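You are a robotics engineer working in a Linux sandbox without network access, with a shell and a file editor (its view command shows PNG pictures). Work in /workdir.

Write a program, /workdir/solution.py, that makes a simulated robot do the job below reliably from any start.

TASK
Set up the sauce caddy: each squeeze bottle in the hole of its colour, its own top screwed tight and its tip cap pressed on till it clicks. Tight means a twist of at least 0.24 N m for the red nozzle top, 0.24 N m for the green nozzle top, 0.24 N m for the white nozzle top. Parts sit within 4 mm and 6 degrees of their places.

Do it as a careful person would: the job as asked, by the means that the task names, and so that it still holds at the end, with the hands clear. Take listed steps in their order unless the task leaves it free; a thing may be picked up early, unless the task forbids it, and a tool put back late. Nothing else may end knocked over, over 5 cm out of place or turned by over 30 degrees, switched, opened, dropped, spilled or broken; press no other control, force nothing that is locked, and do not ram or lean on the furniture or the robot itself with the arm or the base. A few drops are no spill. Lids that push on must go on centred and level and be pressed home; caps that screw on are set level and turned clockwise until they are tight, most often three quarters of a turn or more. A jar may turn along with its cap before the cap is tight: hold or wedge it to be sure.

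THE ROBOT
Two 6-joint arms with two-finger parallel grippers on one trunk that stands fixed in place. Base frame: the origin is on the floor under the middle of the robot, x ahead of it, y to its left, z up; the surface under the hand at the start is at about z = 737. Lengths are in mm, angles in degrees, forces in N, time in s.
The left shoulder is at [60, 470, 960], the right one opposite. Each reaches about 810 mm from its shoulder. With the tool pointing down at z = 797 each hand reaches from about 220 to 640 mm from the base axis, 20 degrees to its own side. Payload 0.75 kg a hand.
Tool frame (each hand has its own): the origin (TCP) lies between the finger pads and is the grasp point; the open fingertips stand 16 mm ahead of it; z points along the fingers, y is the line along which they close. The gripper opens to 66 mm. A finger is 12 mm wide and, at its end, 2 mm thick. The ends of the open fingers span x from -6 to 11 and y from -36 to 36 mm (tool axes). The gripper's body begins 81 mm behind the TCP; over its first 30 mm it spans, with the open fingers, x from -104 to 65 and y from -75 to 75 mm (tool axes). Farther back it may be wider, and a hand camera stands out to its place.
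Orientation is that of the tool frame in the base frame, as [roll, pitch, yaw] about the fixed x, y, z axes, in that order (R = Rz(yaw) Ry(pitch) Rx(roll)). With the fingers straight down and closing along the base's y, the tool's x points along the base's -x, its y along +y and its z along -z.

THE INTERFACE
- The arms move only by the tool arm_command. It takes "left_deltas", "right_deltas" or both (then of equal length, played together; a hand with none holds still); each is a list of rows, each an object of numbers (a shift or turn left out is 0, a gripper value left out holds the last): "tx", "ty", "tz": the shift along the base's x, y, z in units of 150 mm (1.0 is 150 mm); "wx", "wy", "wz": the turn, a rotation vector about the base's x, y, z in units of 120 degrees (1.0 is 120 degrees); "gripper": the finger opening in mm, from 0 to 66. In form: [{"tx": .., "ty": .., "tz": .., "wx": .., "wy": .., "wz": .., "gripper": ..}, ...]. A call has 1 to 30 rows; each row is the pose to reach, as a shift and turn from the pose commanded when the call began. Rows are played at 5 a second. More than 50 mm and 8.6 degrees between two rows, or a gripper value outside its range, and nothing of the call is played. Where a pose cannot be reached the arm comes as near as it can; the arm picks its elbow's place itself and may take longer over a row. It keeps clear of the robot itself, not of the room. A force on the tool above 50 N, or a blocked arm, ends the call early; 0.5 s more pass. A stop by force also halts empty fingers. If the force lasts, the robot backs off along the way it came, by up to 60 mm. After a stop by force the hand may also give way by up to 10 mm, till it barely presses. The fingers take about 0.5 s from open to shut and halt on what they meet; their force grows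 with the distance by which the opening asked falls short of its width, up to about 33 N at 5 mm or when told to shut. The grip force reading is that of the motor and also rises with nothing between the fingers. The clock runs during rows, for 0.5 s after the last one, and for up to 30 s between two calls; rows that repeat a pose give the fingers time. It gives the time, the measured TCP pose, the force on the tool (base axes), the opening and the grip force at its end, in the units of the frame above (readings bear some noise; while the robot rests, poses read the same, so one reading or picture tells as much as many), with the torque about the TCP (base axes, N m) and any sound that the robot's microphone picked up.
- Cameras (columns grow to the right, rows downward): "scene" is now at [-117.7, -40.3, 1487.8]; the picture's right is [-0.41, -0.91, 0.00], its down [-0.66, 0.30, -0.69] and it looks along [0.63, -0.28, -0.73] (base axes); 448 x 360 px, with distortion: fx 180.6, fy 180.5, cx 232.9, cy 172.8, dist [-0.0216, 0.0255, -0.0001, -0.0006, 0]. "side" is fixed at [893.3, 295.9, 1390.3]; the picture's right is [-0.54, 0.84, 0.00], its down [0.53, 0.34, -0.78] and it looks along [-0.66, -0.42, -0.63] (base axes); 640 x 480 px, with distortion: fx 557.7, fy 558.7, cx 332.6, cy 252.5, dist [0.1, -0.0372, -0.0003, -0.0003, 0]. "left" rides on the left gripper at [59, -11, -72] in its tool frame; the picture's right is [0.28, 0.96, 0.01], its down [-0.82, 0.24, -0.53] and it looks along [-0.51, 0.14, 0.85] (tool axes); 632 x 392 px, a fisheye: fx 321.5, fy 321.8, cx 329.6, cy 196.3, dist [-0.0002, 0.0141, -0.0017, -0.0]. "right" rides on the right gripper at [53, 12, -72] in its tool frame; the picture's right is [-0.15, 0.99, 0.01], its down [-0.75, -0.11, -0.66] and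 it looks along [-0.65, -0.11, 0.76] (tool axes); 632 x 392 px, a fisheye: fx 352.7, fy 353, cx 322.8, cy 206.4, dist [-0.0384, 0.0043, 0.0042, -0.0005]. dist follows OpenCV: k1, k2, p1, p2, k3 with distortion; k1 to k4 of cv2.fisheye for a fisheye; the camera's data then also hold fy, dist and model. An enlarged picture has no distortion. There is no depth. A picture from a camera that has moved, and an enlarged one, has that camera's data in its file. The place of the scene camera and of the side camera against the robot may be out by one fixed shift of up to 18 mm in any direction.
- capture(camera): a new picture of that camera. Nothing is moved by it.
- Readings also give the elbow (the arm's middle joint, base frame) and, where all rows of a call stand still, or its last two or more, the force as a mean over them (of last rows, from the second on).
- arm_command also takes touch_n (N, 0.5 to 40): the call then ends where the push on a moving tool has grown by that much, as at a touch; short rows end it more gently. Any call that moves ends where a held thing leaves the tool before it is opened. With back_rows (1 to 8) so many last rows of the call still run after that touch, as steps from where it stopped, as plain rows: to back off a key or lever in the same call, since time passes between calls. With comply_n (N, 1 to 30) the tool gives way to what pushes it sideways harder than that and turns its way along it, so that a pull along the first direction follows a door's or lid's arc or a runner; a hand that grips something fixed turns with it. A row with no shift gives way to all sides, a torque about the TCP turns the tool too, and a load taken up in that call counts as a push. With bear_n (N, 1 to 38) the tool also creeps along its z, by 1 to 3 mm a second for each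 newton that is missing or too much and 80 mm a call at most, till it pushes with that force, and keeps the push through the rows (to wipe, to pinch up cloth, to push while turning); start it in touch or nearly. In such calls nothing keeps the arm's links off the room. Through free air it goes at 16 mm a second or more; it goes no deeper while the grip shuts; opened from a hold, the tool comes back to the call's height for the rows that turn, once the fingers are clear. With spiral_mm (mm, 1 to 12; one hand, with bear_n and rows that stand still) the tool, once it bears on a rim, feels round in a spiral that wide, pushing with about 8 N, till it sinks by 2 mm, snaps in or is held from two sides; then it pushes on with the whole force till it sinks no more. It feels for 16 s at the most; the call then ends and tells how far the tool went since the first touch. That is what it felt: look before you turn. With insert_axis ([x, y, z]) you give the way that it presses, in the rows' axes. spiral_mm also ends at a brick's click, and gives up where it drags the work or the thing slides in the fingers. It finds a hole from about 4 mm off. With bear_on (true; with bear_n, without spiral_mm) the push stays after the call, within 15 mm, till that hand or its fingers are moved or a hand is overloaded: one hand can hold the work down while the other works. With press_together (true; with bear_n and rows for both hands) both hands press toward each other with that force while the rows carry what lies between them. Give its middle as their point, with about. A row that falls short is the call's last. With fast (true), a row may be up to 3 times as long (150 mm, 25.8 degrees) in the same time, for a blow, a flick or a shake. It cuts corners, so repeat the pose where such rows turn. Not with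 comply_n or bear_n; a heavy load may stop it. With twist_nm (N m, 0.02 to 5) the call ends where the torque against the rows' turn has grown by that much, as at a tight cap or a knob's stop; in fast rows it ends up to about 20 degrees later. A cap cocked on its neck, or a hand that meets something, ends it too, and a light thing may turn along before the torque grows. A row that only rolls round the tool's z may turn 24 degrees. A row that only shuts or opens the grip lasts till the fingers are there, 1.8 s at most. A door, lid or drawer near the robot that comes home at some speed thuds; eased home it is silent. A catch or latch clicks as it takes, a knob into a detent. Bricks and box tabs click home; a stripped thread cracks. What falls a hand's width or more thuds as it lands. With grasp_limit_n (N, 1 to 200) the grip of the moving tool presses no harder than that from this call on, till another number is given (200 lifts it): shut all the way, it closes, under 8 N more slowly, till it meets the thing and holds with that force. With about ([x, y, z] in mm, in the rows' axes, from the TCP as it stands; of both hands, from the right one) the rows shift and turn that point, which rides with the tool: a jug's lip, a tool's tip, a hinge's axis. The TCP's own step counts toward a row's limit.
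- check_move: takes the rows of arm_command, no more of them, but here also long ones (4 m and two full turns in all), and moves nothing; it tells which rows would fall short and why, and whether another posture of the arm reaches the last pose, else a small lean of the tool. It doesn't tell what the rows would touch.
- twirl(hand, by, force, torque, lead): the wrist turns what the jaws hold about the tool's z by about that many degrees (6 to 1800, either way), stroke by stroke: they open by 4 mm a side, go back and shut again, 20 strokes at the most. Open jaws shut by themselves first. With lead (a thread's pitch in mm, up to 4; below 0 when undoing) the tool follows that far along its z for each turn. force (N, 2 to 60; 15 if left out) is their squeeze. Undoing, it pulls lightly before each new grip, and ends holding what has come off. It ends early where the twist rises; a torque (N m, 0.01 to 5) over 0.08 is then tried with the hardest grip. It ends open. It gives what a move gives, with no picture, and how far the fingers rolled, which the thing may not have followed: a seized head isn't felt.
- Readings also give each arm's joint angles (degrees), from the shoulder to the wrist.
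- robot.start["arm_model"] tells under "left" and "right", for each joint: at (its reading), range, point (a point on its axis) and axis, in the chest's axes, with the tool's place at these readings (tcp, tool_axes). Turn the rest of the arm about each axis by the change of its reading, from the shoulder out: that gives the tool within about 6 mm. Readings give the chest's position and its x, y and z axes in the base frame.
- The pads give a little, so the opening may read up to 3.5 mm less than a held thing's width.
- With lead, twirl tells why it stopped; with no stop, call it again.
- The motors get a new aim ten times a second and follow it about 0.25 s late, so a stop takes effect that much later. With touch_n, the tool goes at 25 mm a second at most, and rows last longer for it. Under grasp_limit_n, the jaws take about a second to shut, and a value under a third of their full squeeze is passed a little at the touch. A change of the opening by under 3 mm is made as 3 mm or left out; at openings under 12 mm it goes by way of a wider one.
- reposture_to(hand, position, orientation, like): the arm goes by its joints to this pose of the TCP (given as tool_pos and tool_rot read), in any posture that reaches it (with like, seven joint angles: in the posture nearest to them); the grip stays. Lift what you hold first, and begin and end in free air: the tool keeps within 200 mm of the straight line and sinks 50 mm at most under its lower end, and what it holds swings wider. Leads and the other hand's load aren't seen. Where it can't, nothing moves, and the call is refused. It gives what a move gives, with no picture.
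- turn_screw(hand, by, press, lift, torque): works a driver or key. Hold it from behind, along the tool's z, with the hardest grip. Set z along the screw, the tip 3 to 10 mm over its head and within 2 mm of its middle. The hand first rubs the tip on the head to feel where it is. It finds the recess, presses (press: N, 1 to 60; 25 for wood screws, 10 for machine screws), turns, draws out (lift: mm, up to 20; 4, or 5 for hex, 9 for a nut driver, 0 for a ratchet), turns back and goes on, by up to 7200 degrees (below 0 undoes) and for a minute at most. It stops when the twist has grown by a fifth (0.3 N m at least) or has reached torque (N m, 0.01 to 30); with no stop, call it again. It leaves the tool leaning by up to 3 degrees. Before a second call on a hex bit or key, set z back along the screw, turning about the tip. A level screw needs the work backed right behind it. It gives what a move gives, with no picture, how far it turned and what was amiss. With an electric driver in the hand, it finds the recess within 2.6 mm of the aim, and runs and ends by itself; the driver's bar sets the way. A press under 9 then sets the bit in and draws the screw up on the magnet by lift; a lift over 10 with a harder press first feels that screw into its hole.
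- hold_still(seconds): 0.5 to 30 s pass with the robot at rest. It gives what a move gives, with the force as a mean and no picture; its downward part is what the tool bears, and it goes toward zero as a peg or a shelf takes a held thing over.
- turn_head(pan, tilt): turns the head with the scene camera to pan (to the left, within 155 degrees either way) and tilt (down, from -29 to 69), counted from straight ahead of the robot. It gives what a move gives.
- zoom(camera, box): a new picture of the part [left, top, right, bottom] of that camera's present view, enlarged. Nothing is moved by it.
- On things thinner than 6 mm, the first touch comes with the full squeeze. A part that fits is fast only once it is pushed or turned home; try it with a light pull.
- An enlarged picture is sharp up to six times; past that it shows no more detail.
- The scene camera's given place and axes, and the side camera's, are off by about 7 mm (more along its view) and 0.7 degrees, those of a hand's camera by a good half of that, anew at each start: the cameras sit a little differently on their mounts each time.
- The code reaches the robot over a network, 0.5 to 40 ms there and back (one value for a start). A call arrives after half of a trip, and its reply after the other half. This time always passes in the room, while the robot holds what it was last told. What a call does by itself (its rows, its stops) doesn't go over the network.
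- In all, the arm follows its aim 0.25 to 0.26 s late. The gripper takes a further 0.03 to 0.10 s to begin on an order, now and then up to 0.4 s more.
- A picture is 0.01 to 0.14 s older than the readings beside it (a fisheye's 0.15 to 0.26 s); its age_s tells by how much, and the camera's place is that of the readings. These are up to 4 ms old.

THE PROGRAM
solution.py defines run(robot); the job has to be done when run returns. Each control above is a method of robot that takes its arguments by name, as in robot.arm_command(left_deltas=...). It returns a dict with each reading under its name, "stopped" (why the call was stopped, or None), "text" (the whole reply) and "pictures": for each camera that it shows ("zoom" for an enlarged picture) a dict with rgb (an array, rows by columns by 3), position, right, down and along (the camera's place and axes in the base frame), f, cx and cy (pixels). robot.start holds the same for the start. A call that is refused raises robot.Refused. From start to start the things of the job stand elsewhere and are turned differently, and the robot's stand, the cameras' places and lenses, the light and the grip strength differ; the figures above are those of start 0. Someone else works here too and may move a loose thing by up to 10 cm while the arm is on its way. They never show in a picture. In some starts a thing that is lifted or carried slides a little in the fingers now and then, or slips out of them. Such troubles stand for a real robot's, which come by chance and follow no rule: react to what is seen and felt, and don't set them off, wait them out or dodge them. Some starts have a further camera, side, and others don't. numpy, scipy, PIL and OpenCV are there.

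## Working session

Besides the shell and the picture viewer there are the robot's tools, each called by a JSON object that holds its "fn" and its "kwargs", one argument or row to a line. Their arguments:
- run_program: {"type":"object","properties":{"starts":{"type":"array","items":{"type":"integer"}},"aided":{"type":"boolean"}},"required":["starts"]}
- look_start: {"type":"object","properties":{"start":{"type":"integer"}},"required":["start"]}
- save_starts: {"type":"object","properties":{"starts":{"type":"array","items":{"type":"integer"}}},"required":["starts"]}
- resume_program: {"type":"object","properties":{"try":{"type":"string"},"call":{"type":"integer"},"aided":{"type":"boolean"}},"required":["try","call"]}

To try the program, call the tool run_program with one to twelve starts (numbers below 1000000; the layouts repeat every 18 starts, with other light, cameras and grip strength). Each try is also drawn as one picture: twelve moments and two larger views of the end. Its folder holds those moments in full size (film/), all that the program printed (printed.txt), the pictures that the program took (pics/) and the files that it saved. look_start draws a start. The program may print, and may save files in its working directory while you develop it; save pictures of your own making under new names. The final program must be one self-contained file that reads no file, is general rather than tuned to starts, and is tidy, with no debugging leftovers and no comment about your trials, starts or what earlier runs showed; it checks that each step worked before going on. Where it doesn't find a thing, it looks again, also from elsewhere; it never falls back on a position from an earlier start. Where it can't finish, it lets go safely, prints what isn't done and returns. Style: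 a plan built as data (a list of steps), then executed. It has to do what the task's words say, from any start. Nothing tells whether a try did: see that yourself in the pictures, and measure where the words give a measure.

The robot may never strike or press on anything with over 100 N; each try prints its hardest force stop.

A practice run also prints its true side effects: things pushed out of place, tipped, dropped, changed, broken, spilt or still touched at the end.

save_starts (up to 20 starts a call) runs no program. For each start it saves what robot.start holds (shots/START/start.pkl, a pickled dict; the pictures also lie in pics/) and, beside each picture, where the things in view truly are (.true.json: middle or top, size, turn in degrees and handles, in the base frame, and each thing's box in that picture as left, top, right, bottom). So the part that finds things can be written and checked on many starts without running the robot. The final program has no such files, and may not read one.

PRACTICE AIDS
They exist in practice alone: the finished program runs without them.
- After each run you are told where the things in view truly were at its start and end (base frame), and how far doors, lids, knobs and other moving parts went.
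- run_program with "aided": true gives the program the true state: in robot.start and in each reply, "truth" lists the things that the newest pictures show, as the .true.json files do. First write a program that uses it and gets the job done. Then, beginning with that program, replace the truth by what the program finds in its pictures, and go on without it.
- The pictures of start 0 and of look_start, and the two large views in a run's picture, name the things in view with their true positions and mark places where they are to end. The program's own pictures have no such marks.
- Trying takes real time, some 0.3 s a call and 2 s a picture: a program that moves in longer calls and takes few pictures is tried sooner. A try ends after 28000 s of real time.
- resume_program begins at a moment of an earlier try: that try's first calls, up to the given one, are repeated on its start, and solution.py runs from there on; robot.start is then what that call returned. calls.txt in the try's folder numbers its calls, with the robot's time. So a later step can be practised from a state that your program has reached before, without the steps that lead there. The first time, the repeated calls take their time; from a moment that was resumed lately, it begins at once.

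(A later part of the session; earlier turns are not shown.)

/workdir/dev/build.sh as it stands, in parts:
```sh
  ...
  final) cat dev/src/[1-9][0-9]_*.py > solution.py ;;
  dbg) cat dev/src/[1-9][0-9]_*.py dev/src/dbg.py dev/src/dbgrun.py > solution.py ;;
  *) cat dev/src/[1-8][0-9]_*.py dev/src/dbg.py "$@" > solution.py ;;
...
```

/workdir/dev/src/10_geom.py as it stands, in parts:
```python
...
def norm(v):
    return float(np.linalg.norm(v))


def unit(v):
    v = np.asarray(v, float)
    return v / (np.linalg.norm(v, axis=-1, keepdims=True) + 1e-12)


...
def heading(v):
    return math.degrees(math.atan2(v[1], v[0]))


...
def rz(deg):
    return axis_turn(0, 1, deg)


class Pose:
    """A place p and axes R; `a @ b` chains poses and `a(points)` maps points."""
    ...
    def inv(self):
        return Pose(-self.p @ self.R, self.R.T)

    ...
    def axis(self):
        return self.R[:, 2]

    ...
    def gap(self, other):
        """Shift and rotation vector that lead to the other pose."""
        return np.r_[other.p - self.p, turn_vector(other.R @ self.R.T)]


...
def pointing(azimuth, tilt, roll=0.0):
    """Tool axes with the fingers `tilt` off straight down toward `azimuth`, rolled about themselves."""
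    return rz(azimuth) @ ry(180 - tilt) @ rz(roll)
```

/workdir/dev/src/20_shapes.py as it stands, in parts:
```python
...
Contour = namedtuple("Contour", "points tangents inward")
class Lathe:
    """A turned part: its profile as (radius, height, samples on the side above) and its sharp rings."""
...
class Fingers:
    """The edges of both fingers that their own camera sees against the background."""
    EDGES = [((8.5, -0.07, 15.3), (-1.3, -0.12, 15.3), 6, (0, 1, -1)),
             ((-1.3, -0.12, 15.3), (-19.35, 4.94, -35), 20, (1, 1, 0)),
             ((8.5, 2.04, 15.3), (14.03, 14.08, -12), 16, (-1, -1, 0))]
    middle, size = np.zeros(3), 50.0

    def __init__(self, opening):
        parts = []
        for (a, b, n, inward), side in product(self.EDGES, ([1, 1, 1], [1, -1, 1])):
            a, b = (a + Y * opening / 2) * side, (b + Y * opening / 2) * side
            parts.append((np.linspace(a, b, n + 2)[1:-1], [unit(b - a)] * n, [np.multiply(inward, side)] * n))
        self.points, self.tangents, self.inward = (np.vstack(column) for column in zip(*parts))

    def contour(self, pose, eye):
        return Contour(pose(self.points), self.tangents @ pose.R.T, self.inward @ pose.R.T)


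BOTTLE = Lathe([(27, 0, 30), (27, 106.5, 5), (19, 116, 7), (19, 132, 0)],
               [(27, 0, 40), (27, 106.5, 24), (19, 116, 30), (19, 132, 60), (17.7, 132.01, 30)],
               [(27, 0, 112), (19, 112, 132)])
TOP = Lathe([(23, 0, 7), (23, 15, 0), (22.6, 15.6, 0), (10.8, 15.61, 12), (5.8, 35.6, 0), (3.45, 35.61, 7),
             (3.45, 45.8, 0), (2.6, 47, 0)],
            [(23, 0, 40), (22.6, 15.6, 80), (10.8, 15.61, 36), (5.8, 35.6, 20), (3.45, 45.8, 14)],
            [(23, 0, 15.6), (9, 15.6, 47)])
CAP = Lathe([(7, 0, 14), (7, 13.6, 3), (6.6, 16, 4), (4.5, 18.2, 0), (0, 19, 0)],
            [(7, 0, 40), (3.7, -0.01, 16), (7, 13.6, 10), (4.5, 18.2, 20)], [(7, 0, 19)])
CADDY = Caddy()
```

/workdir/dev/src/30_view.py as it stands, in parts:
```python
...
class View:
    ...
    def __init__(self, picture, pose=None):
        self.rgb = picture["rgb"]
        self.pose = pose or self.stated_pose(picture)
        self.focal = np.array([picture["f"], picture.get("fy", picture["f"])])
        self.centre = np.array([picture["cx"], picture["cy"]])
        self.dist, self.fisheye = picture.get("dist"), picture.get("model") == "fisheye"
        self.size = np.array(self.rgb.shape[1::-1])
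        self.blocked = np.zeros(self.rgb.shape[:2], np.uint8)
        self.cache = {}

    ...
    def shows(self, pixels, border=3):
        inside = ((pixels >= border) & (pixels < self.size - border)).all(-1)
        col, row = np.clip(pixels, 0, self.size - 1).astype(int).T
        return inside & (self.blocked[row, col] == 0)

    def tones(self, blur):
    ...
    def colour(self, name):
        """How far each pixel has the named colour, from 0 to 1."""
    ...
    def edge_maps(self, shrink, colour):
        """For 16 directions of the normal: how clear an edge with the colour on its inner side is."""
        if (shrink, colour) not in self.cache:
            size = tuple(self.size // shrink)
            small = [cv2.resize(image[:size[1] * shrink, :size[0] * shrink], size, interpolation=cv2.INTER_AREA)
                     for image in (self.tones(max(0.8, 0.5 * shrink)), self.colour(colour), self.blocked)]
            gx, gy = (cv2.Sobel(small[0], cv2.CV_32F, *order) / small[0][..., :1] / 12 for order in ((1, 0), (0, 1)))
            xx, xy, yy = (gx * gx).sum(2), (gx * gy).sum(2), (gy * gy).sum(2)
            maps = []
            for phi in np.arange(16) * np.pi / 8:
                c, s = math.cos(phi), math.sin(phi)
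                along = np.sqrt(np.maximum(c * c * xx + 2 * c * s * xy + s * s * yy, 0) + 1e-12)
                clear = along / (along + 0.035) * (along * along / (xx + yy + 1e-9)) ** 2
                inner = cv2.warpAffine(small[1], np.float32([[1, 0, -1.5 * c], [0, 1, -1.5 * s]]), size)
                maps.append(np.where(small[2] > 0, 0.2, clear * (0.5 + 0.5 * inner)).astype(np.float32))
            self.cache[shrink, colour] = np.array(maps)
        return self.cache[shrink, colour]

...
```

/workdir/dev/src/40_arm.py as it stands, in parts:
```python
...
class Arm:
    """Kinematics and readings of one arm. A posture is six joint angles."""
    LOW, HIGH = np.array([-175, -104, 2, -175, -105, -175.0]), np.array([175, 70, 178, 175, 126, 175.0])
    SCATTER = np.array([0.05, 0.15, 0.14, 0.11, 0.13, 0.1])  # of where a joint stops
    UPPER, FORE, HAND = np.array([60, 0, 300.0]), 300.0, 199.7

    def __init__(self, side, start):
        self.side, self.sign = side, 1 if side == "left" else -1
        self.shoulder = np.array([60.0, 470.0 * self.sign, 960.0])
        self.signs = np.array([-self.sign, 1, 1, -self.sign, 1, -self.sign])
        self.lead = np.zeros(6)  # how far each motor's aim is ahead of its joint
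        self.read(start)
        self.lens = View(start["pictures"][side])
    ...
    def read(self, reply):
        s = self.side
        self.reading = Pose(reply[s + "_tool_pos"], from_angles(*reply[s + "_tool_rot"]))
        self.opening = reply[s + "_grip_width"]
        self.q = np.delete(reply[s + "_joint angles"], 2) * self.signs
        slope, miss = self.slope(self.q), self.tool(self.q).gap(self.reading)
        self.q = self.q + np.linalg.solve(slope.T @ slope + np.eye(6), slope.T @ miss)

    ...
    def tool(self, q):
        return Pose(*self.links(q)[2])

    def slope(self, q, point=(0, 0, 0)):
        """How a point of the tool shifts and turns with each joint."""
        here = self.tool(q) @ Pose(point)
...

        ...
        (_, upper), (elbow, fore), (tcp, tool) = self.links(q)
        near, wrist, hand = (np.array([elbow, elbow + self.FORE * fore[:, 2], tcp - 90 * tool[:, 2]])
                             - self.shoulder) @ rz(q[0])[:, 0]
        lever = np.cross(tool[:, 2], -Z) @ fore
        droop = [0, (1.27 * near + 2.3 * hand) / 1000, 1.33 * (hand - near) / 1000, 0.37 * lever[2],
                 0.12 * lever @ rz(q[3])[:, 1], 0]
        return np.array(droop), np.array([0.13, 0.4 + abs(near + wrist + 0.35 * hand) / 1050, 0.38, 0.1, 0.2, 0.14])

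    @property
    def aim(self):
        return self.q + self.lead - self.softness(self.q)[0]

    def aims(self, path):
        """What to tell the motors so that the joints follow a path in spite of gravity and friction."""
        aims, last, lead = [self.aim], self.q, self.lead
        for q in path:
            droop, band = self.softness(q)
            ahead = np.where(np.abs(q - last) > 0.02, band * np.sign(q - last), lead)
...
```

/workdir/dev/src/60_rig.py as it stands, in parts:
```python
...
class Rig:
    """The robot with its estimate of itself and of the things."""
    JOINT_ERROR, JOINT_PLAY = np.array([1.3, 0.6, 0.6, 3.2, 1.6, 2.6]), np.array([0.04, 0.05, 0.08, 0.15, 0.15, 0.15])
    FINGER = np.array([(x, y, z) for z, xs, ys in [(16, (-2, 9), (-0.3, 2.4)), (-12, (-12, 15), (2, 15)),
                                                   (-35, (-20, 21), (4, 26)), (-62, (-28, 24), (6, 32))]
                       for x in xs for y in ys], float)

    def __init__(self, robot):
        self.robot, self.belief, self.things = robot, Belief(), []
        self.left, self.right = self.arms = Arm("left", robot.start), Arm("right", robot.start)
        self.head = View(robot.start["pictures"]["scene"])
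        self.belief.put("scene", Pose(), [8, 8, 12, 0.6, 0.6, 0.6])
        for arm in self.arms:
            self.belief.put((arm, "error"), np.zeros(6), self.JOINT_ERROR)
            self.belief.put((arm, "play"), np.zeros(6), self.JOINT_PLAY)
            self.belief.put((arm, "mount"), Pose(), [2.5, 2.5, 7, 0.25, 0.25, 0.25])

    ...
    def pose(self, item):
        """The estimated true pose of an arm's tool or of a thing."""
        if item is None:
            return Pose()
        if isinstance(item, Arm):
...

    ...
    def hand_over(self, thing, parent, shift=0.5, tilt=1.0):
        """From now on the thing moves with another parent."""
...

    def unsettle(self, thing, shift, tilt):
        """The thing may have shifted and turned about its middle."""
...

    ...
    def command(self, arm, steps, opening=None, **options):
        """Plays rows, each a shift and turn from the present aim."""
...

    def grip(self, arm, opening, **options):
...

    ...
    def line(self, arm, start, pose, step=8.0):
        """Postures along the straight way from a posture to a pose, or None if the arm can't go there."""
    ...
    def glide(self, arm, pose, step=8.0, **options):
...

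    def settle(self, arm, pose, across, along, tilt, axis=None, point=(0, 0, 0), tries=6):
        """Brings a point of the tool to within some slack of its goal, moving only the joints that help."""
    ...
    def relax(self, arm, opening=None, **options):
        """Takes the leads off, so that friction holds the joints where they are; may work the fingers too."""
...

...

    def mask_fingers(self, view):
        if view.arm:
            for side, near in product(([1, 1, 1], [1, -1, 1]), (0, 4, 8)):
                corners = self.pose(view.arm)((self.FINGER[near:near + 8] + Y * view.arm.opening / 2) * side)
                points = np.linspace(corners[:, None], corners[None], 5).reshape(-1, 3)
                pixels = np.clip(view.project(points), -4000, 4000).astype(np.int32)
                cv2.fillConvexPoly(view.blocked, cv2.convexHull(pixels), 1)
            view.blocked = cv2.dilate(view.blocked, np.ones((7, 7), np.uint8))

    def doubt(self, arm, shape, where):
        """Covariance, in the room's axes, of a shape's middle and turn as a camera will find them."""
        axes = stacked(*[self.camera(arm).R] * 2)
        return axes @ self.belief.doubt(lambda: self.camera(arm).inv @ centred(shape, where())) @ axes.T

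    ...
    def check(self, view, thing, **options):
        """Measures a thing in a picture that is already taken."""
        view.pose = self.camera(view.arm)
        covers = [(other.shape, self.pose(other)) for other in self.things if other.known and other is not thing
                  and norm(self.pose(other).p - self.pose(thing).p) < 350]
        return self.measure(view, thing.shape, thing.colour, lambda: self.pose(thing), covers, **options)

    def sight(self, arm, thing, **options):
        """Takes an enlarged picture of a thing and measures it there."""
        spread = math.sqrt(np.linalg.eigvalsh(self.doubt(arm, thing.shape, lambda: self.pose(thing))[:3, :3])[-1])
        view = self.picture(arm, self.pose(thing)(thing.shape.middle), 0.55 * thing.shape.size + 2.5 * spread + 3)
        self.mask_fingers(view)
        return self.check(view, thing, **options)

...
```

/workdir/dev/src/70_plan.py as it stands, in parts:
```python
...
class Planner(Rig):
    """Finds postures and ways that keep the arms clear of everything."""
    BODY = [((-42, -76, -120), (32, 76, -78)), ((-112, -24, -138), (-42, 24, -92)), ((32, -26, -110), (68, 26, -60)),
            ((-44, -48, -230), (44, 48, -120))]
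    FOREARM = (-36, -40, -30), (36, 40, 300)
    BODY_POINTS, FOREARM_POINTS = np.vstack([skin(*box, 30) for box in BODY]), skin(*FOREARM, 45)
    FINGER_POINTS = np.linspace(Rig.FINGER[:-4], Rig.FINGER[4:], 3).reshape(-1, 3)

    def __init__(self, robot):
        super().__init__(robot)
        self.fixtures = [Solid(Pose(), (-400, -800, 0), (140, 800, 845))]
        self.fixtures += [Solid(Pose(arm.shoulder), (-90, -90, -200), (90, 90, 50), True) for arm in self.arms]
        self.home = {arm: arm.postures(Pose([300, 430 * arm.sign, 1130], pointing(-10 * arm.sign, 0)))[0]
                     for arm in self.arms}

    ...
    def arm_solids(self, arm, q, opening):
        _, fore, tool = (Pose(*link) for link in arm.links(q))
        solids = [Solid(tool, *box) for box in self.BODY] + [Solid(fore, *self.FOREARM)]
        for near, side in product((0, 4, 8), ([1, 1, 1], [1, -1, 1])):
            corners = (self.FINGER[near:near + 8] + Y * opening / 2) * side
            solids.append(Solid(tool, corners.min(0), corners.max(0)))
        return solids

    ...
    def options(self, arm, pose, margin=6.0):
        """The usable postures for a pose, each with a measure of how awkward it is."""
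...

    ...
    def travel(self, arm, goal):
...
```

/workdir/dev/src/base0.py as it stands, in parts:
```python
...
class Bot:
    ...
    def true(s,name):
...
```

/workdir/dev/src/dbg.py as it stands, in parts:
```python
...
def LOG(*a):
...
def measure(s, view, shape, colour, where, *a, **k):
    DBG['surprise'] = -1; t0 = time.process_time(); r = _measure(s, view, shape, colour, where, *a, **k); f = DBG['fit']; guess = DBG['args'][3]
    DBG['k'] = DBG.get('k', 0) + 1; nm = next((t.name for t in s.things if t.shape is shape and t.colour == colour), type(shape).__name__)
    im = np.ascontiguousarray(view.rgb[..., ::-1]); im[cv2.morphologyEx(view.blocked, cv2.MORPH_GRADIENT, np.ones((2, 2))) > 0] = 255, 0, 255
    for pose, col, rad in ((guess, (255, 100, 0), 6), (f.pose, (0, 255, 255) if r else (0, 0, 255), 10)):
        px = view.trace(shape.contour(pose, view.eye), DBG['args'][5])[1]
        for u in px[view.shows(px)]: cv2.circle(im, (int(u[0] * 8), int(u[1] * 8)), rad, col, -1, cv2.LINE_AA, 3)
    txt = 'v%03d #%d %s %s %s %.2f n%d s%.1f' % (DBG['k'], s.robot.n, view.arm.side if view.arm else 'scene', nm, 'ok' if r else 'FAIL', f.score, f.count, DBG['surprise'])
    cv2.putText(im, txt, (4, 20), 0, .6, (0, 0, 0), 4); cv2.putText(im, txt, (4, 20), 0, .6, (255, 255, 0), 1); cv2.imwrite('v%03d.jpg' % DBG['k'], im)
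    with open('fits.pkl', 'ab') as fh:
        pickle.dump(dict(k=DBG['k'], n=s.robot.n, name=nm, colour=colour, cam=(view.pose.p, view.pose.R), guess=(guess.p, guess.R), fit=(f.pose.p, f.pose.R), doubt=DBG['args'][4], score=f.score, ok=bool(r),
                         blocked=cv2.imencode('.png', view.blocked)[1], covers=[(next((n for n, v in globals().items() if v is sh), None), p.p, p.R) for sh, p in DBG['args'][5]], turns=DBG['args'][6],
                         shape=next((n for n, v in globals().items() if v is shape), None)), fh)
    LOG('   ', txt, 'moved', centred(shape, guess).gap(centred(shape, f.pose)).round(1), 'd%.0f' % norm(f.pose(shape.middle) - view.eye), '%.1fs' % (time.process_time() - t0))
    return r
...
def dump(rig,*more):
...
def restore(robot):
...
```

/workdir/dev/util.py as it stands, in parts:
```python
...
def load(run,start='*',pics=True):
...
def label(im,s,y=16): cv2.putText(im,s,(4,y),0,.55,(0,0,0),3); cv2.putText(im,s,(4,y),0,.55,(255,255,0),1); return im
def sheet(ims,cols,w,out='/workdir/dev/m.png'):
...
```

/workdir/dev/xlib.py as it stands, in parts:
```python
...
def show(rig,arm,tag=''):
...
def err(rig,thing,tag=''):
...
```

```bash
cd /workdir && python3 - <<'E'
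import re
p='dev/src/20_shapes.py'; s=open(p).read()
s=s.replace('''CAP = Lathe([(7, 0, 14), (7, 13.6, 3), (6.6, 16, 4), (4.5, 18.2, 0), (0, 19, 0)],
            [(7, 0, 40), (3.7, -0.01, 16), (7, 13.6, 10), (4.5, 18.2, 20)], [(7, 0, 19)])''','''CAP = Lathe([(7, 0, 14), (7, 12.8, 3), (6.7, 15.3, 3), (5.6, 17.3, 0), (0, 17.31, 0)],
            [(7, 0, 40), (3.7, -0.01, 16), (7, 12.8, 10), (5.6, 17.3, 36)], [(7, 0, 17.3)])''')
s=s.replace('''    middle, size = np.zeros(3), 50.0

    def __init__(self, opening):
        parts = []
''','''    SECTIONS = np.array([(-62, -28, 24, 6, 32), (-35, -20, 21, 4, 26), (-12, -12, 15, 2, 15), (16, -2, 9, -0.3, 2.4)])
    CORNERS = np.array([[(x, y, z) for x in (x0, x1) for y in (y0, y1)] for z, x0, x1, y0, y1 in SECTIONS])
    middle, size = np.zeros(3), 50.0

    def __init__(self, opening):
        parts, self.opening = [], opening
''')
s=s.replace('''        return Contour(pose(self.points), self.tangents @ pose.R.T, self.inward @ pose.R.T)

''','''        return Contour(pose(self.points), self.tangents @ pose.R.T, self.inward @ pose.R.T)

    def hides(self, pose, eye, points, margin=0.0):
        points = pose.inv(points)
        way = unit(pose.inv(eye) - points)
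        steps = ((-20 * Z - points) * way).sum(1)[:, None] + np.linspace(-70, 70, 90)
        x, y, z = (points[:, None] + way[:, None] * steps[..., None]).T
        x0, x1, y0, y1 = (np.interp(z, self.SECTIONS[:, 0], column) for column in self.SECTIONS.T[1:])
        y = np.abs(y) - self.opening / 2
        return ((np.max([x0 - x, x - x1, y0 - y, y - y1, z - 16, -62 - z], 0) < margin) & (steps.T > 0)).any(0)

''')
open(p,'w').write(s)
p='dev/src/30_view.py'; s=open(p).read()
s=s.replace("        self.blocked = np.zeros(self.rgb.shape[:2], np.uint8)\n","")
s=s.replace('''        inside = ((pixels >= border) & (pixels < self.size - border)).all(-1)
        col, row = np.clip(pixels, 0, self.size - 1).astype(int).T
        return inside & (self.blocked[row, col] == 0)
''','''        return ((pixels >= border) & (pixels < self.size - border)).all(-1)
''')
s=s.replace("self.colour(colour), self.blocked)]","self.colour(colour))]")
s=s.replace("maps.append(np.where(small[2] > 0, 0.2, clear * (0.5 + 0.5 * inner)).astype(np.float32))","maps.append((clear * (0.5 + 0.5 * inner)).astype(np.float32))")
open(p,'w').write(s)
p='dev/src/60_rig.py'; s=open(p).read()
a=s.index("    FINGER = np.array"); b=s.index("\n    def __init__(self, robot)")
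s=s[:a]+s[b:]
a=s.index("    def mask_fingers"); b=s.index("    def doubt(self, arm")
s=s[:a]+s[b:]
s=s.replace("        self.mask_fingers(view)\n","")
s=s.replace('''                  and norm(self.pose(other).p - self.pose(thing).p) < 350]
''','''                  and norm(self.pose(other).p - self.pose(thing).p) < 350]
        covers += [(Fingers(arm.opening), self.pose(arm)) for arm in self.arms
                   if arm is view.arm or norm(self.pose(arm).p - self.pose(thing).p) < 200]
''')
open(p,'w').write(s)
p='dev/src/70_plan.py'; s=open(p).read()
s=s.replace("np.linspace(Rig.FINGER[:-4], Rig.FINGER[4:], 3).reshape(-1, 3)","np.linspace(Fingers.CORNERS[:-1], Fingers.CORNERS[1:], 3).reshape(-1, 3)")
s=s.replace('''        for near, side in product((0, 4, 8), ([1, 1, 1], [1, -1, 1])):
            corners = (self.FINGER[near:near + 8] + Y * opening / 2) * side
''','''        for i, side in product(range(3), ([1, 1, 1], [1, -1, 1])):
            corners = (np.vstack(Fingers.CORNERS[i:i + 2]) + Y * opening / 2) * side
''')
open(p,'w').write(s)
p='dev/src/dbg.py'; s=open(p).read()
s=s.replace("; im[cv2.morphologyEx(view.blocked, cv2.MORPH_GRADIENT, np.ones((2, 2))) > 0] = 255, 0, 255","")
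s=s.replace("blocked=cv2.imencode('.png', view.blocked)[1], ","")
s=s.replace("covers=[(next((n for n, v in globals().items() if v is sh), None), p.p, p.R)","covers=[(next((n for n, v in globals().items() if v is sh), getattr(sh,'opening',None)), p.p, p.R)")
open(p,'w').write(s)
p='dev/src/40_arm.py'; s=open(p).read()
s=s.replace("    UPPER, FORE, HAND","    STIFFNESS = np.array([43, 265, 227, 10, 37, 10.4])  # N m a radian\n    UPPER, FORE, HAND")
s=s.replace('''    @property
    def aim(self):''','''    def strain(self, q, force):
        """How far the aims must lead for the tool to push with a force."""
        return np.degrees(np.degrees(self.slope(q)[:3].T) @ force / 1000 / self.STIFFNESS)

    @property
    def aim(self):''')
open(p,'w').write(s)
E
cat > dev/e12.py <<'E'
def run(robot):
    rig,T=restore(robot); L,Rr=rig.arms; bot,top,cap=[T['red',k] for k in('bottle','top','cap')]
    rel=lambda:(rig.pose(top).inv@rig.pose(cap))
    rig.hand_over(cap,top,1,2); rig.relax(Rr); rig.grip(Rr,35); rig.glide(Rr,rig.pose(Rr)+(-25*rig.pose(Rr).axis+[0,0,10]),step=12)
    rig.unsettle(bot,1,1); rig.sight(Rr,top); rig.sight(Rr,cap); LOG('rel',rel().p,rel().axis.round(3))
    az=heading(rig.pose(top).p-Rr.shoulder); R=pointing(az,0); head=lambda:rig.pose(cap)([0,0,17.3])
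    G=lambda h:Pose(head()+[0,0,h]-R@[3.6,0,16],R)
    rig.travel(Rr,rig.options(Rr,G(25))[0][0]); rig.sight(Rr,top); rig.sight(Rr,cap); rig.glide(Rr,G(6)); rig.sight(Rr,cap); rig.grip(Rr,2)
    rig.settle(Rr,G(2),1,1.5,1.5); show(rig,Rr,'above'); err(rig,cap); err(rig,top); dump(rig,T)
    rig.glide(Rr,G(-2)); show(rig,Rr,'touch'); q=Rr.q; aim=Rr.aim; last=aim; P0=rig.pose(Rr)
    for F in(4,8,12,16,20,24,28,32):
        new=aim+Rr.strain(q,-F*Z); r=rig.command(Rr,[Rr.tool(last).gap(Rr.tool(new))]*2); last=new
        LOG('F',F,P0.gap(rig.pose(Rr)),r['right_force'],r['left_force']); err(rig,cap); err(rig,top)
    rig.command(Rr,[Rr.tool(last).gap(Rr.tool(aim))*s for s in(.5,1,1)]); Rr.lead=np.zeros(6); rig.glide(Rr,rig.pose(Rr)+[0,0,15]); rig.grip(Rr,50)
    rig.unsettle(bot,1,1); rig.unsettle(cap,2,2); rig.sight(Rr,top); rig.sight(Rr,cap); LOG('rel',rel().p,rel().axis.round(3)); dump(rig,T)
E
dev/build.sh dev/xlib.py runs/017_start0/ck_181.txt dev/e12.py; ls runs; tail -3 runs/017_start0/calls.txt
```

```text
1144 solution.py
002_start0
003_start0
004_start0
005_start0
005_start1
005_start2
005_start3
006_start0
006_start1
007_start0
008_start0
009_start0
010_start0
011_start0
012_start0
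013_start0
014_start0
015_start0
016_start0
017_start0
179 259.5 s arm_command
180 259.6 s zoom
181 259.7 s zoom
```

{"fn": "resume_program", "kwargs": {
  "try": "017_start0",
  "call": 181,
  "aided": true
}}

```text
start 0: the program ran to its end; ended at 298 s after 29 calls; force stops 0; side effects: sauce red is still touched; picture: runs/018_start0/film.png
truly, at the start (base frame, mm): wooden sauce caddy middle [468.0, -115.0, 780.0], turned -99.0 degrees; red squeeze bottle middle [530.0, 109.0, 813.0], turned -104.0 degrees; green squeeze bottle middle [370.0, 162.0, 813.0], turned -96.0 degrees; white squeeze bottle middle [612.0, 82.0, 813.0], turned 138.0 degrees; red nozzle top middle [350.0, -72.0, 770.0], turned -143.0 degrees; red tip cap middle [408.0, -294.0, 754.0], turned 54.0 degrees; green nozzle top middle [391.0, -493.0, 770.0], turned -129.0 degrees; green tip cap middle [321.0, -468.0, 754.0], turned 103.0 degrees; white nozzle top middle [266.0, -218.0, 770.0], turned 95.0 degrees; white tip cap middle [297.0, -342.0, 754.0], turned 141.0 degrees; yellow drying board middle [415.0, -99.0, 742.0], turned -104.0 degrees; sauce caddy leaflet middle [680.0, -240.0, 869.0], turned -104.0 degrees
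truly, at the end (base frame, mm): wooden sauce caddy middle [468.0, -115.0, 780.0], turned -99.0 degrees; red squeeze bottle middle [333.0, -71.0, 813.0], turned -127.0 degrees; green squeeze bottle middle [370.0, 162.0, 813.0], turned -96.0 degrees; white squeeze bottle middle [612.0, 82.0, 813.0], turned 138.0 degrees; red nozzle top middle [333.0, -71.0, 889.0], turned 91.0 degrees; red tip cap middle [333.0, -71.0, 911.0], turned -152.0 degrees; green nozzle top middle [391.0, -493.0, 770.0], turned -129.0 degrees; green tip cap middle [322.0, -468.0, 753.0], turned 16.0 degrees; white nozzle top middle [266.0, -218.0, 770.0], turned 95.0 degrees; white tip cap middle [298.0, -341.0, 753.0], turned 52.0 degrees; yellow drying board middle [415.0, -99.0, 742.0], turned -104.0 degrees; sauce caddy leaflet middle [680.0, -240.0, 869.0], turned -104.0 degrees
```

```bash
cd /workdir && cat runs/018_start0/log.txt | cut -c1-220
```

```text
    v040 #185 right red nozzle top ok 0.80 n142 s0.7 moved [ 0.1  0.4 -0.5 -0.7  0.1  0. ] d140 0.3s
    v041 #186 right red tip cap ok 0.82 n104 s2.2 moved [ 1.1  0.5 -0.6  2.6  3.2 -0.2] d128 0.2s
rel [-0.48 -0.56 37.21] [ 0. -0.  1.]
    v042 #191 right red nozzle top ok 0.81 n129 s1.8 moved [ 0.3 -0.6  1.8  0.5 -0.2 -0.2] d159 0.2s
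    v043 #192 right red tip cap ok 0.72 n96 s1.5 moved [-0.1 -0.5  0.2  0.4  0.1  0. ] d138 0.2s
    v044 #194 right red tip cap ok 0.73 n102 s1.2 moved [ 0.   0.  -0.7  0.1 -0.   0. ] d123 0.2s
    settle right (1, 1.5, 1.5) [-0.5  0.5 -2.2] -> [-0.1  0.1 -0.9 -0.2 -0.3  0.3] in 1 miss 0.7
above #196 right p [339.2 -70.1 939.9] z [-0.01  0.   -1.  ] F [-1.1, -1.0, 2.8] T [-0.28, 0.15, 0.02] g 1.5 0.0
 red tip cap est [336.9 -72.8 912.3] axis [ 0.01 -0.01  1.  ] true ([334.0, -72.0, 913.0], 0, -153.0)
 red nozzle top est [336.  -72.7 889.9] axis [ 0.01 -0.01  1.  ] true ([333.0, -72.0, 889.0], 0, 91.0)
checkpoint 196
touch #197 right p [339.6 -69.2 937.9] z [ 0.  0. -1.] F [3.1, 7.0, 16.2] T [-0.33, 0.2, 0.05] g 1.8 0.0
F 4 [-0.02  0.21 -0.08  0.17 -0.11  0.02] [4.3, 8.4, 19.6] [-2.0, 4.4, 7.4]
 red tip cap est [337.3 -72.6 912.1] axis [ 0.02 -0.01  1.  ] true ([334.0, -71.0, 912.0], 1, -153.0)
 red nozzle top est [336.4 -72.5 889.7] axis [ 0.02 -0.01  1.  ] true ([334.0, -71.0, 889.0], 0, 91.0)
F 8 [-0.31  0.27 -0.16  0.01 -0.43  0.3 ] [4.4, 7.5, 22.0] [-2.1, 4.5, 6.8]
 red tip cap est [337.3 -72.6 912.1] axis [ 0.02 -0.01  1.  ] true ([334.0, -71.0, 912.0], 0, -153.0)
 red nozzle top est [336.3 -72.5 889.7] axis [ 0.02 -0.01  1.  ] true ([333.0, -71.0, 889.0], 0, 91.0)
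F 12 [-0.41  0.16 -0.16 -0.01 -0.47  0.32] [-1.0, 2.0, 20.9] [-1.7, 3.5, 5.7]
 red tip cap est [337.2 -72.7 912. ] axis [ 0.01 -0.01  1.  ] true ([334.0, -71.0, 912.0], 0, -153.0)
 red nozzle top est [336.3 -72.6 889.6] axis [ 0.01 -0.01  1.  ] true ([333.0, -71.0, 889.0], 0, 91.0)
  #201 arm_command None ['heard: snap']
F 16 [-0.89  0.11 -1.26 -0.26 -0.77  0.57] [3.1, 10.5, 28.6] [-0.9, 3.6, 6.6]
 red tip cap est [337.  -72.7 912. ] axis [ 0.01 -0.01  1.  ] true ([333.0, -71.0, 911.0], 0, -152.0)
 red nozzle top est [336.2 -72.6 889.6] axis [ 0.01 -0.01  1.  ] true ([333.0, -71.0, 889.0], 0, 91.0)
F 20 [-0.99  0.33 -1.33 -0.25 -0.81  0.8 ] [0.8, 6.7, 30.9] [-1.2, 2.9, 6.8]
 red tip cap est [337.  -72.7 912. ] axis [ 0.01 -0.01  1.  ] true ([333.0, -71.0, 911.0], 0, -152.0)
 red nozzle top est [336.2 -72.6 889.6] axis [ 0.01 -0.01  1.  ] true ([333.0, -71.0, 889.0], 0, 91.0)
F 24 [-1.17  0.33 -1.37 -0.58 -1.32  1.2 ] [4.4, 12.6, 36.3] [-1.1, 2.7, 6.2]
 red tip cap est [337.  -72.8 911.9] axis [ 0.01 -0.01  1.  ] true ([333.0, -71.0, 911.0], 0, -152.0)
 red nozzle top est [336.2 -72.7 889.5] axis [ 0.01 -0.01  1.  ] true ([333.0, -71.0, 889.0], 0, 91.0)
F 28 [-1.16  0.35 -1.31 -0.57 -1.48  1.25] [4.2, 13.8, 41.8] [-0.9, 1.9, 8.1]
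 red tip cap est [337.3 -72.6 911.9] axis [ 0.01 -0.01  1.  ] true ([333.0, -71.0, 911.0], 0, -152.0)
 red nozzle top est [336.4 -72.5 889.5] axis [ 0.01 -0.01  1.  ] true ([333.0, -71.0, 889.0], 0, 91.0)
F 32 [-1.05  0.29 -1.36 -0.64 -1.63  1.35] [-0.3, 10.7, 42.6] [-0.5, 0.4, 5.2]
 red tip cap est [337.3 -72.5 911.9] axis [ 0.01 -0.01  1.  ] true ([333.0, -71.0, 911.0], 0, -152.0)
 red nozzle top est [336.5 -72.4 889.5] axis [ 0.01 -0.01  1.  ] true ([333.0, -71.0, 889.0], 0, 91.0)
    v045 #209 right red nozzle top ok 0.81 n132 s1.0 moved [-0.5  0.1  0.7 -0.3 -0.8 -0.1] d147 0.2s
    v046 #210 right red tip cap ok 0.73 n102 s0.8 moved [-0.1  0.  -1.6 -0.   0.4 -3.4] d128 0.2s
rel [-0.33 -0.34 35.79] [-0.01 -0.    1.  ]
checkpoint 210
```

```bash
cd /workdir
head -24 runs/017_start0/log.txt | cut -c1-160; cat dev/lay.py; ls dev/*.png
```

```text
0.1 -0.12
0.15 -0.19
0.14 -0.22
0.2 -0.23
0.18 -0.15
0.28 -0.22
0.57 -0.62
    v029 #145 right red nozzle top ok 0.80 n202 s0.7 moved [ 0.2 -1.6 -0.7  1.2  0.8  0. ] d142 0.2s
    v030 #146 right red squeeze bottle ok 0.74 n88 s0.7 moved [ 0.6 -0.2 -0.  -0.3 -0.5 -0. ] d217 0.1s
 red nozzle top est [336.3 -72.1 890.9] axis [ 0.01 -0.    1.  ] true ([334.0, -71.0, 889.0], 0, 89.0)
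 red squeeze bottle est [336.5 -71.7 811.1] axis [-0. -0.  1.] true ([334.0, -71.0, 813.0], 0, -129.0)
rel [ -0.22  -0.32 122.3 ]
cap 0.652448638071811 [-0.56 -0.83  0.03]
    v031 #150 right red tip cap ok 0.68 n90 s0.2 moved [-0.1 -0.1  0.2  0.2  1.6 -0.1] d147 0.2s
 red tip cap est [ 413.2 -293.6  752.1] axis [-0.56 -0.83  0.04] true ([409.0, -295.0, 753.0], 90, -33.0)
    v032 #152 right red tip cap ok 0.69 n90 s3.2 moved [ 0.4  0.4 -0.   0.2 -0.2  1.5] d136 0.1s
 red tip cap est [ 413.4 -293.5  752.1] axis [-0.54 -0.84  0.04] true ([409.0, -295.0, 753.0], 90, -33.0)
    settle right (1, 1, 2) [ 1.3 -0.3 -2. ] -> [ 0.7  0.1  0.  -0.   0.4 -0.2] in 1 miss 0.8
closed #156 right p [ 413.8 -291.8  761.9] z [ 0.01 -0.   -1.  ] F [2.2, 0.6, 0.7] T [-0.07, 0.23, 0.01] g 12.9 21.8
    v033 #158 right red tip cap ok 0.57 n50 s1.5 moved [-0.4  0.7 -0.3  1.7  4.4 -5.7] d108 0.1s
inhand red tip cap middle [ 1.38  0.25 10.11] axis [ 0.99  0.1  -0.06]
checkpoint 158
[ 60.25  15.12 136.41  25.12 -56.71 159.5 ]
    v034 #161 right red nozzle top ok 0.76 n136 s3.1 moved [-1.5  1.2 -0.8  1.2  1.2 -3.8] d155 0.2s
import json,glob,pickle
for s in range(18):
    th={}
    for f in glob.glob(f'shots/{s}/pics/*.true.json'):
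        for t in json.load(open(f))['things']: th[t['name']]=t
    st=pickle.load(open(f'shots/{s}/start.pkl','rb'))
    print('---',s,st['left_tool_pos'],st['right_tool_pos'],st['head pan, tilt'],st['pictures']['side']['position'],st['pictures']['scene']['position'])
    for n in sorted(th,key=lambda n:n.split()[1:]+n.split()[:1]):
        t=th[n]; print('   %-22s'%n,t['centre'],t['size'],t['yaw'],t['tilt'],t['foot_top_z'])
dev/m.png
dev/m2.png
dev/scene0.png
dev/scene1.png
dev/side0.png
dev/side1.png
```

```bash
cd /workdir && cat > dev/lay2.py <<'E'
exec(open('dev/util.py').read())
import json
ims=[]
for s in range(18):
    th={}
    for f in glob.glob(f'shots/{s}/pics/*.true.json'):
        for t in json.load(open(f))['things']: th[t['name']]=t
    k=.36; im=np.full((int(760*k),int(1300*k),3),255,np.uint8); P=lambda p:(int((650-p[1])*k),int((780-p[0])*k))
    for sg in(1,-1):
        for r in(560,): cv2.circle(im,P((60,470*sg)),int(r*k),(200,200,200),1)
    for n,t in sorted(th.items(),key=lambda x:-x[1]['size'][0]):
        col={'red':(0,0,255),'green':(0,160,0),'white':(255,120,0)}.get(n.split()[0],(90,90,90)); c=np.array(t['centre']); R=rz(t['yaw'])
        if 'bottle' in n or 'top' in n: cv2.circle(im,P(c),int(t['size'][0]/2*k),col,-1 if 'bottle' in n else 1)
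        elif 'cap' in n and 'caddy' not in n: cv2.line(im,P(c+R@[12,0,0]),P(c-R@[12,0,0]),col,3)
        else:
            cv2.polylines(im,[np.array([P(c+R@(np.array([a,b,0])*t['size']/2)) for a,b in((1,1),(1,-1),(-1,-1),(-1,1))])],True,col,1)
            if 'wooden' in n:
                for h,cc in zip(CADDY.HOLES,((0,0,255),(0,160,0),(255,120,0))): cv2.circle(im,P(c+R@h),4,cc,1)
    ims.append(label(im,str(s)))
sheet(ims,3,468)
E
python3 dev/lay2.py
```

```text
Traceback (most recent call last):
  File "/workdir/dev/lay2.py", line 11, in <module>
    for n,t in sorted(th.items(),key=lambda x:-x[1]['size'][0]):
               ~~~~~~^^^^^^^^^^^^^^^^^^^^^^^^^^^^^^^^^^^^^^^^^^
  File "/workdir/dev/lay2.py", line 11, in <lambda>
    for n,t in sorted(th.items(),key=lambda x:-x[1]['size'][0]):
                                               ~~~~^^^^^^^^
KeyError: 'size'
```

View /workdir/dev/m.png

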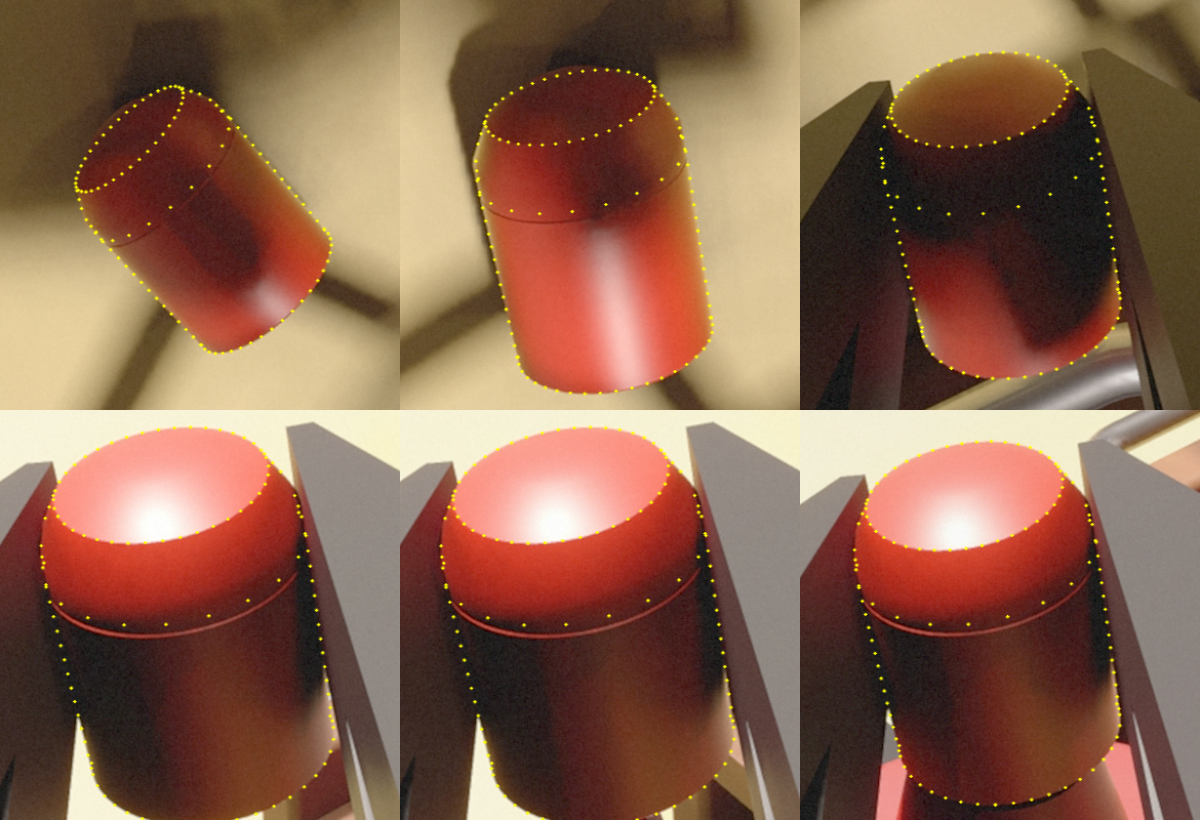

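```bash
cd /workdir && sed -i "s/for t in json.load(open(f))\['things'\]: th\[t\['name'\]\]=t/for t in json.load(open(f))['things']:\n            if 'size' in t: th[t['name']]=t\n            elif s==0: print(t)/" dev/lay2.py && python3 dev/lay2.py | cut -c1-250 | head
```

```text
(no output)
```

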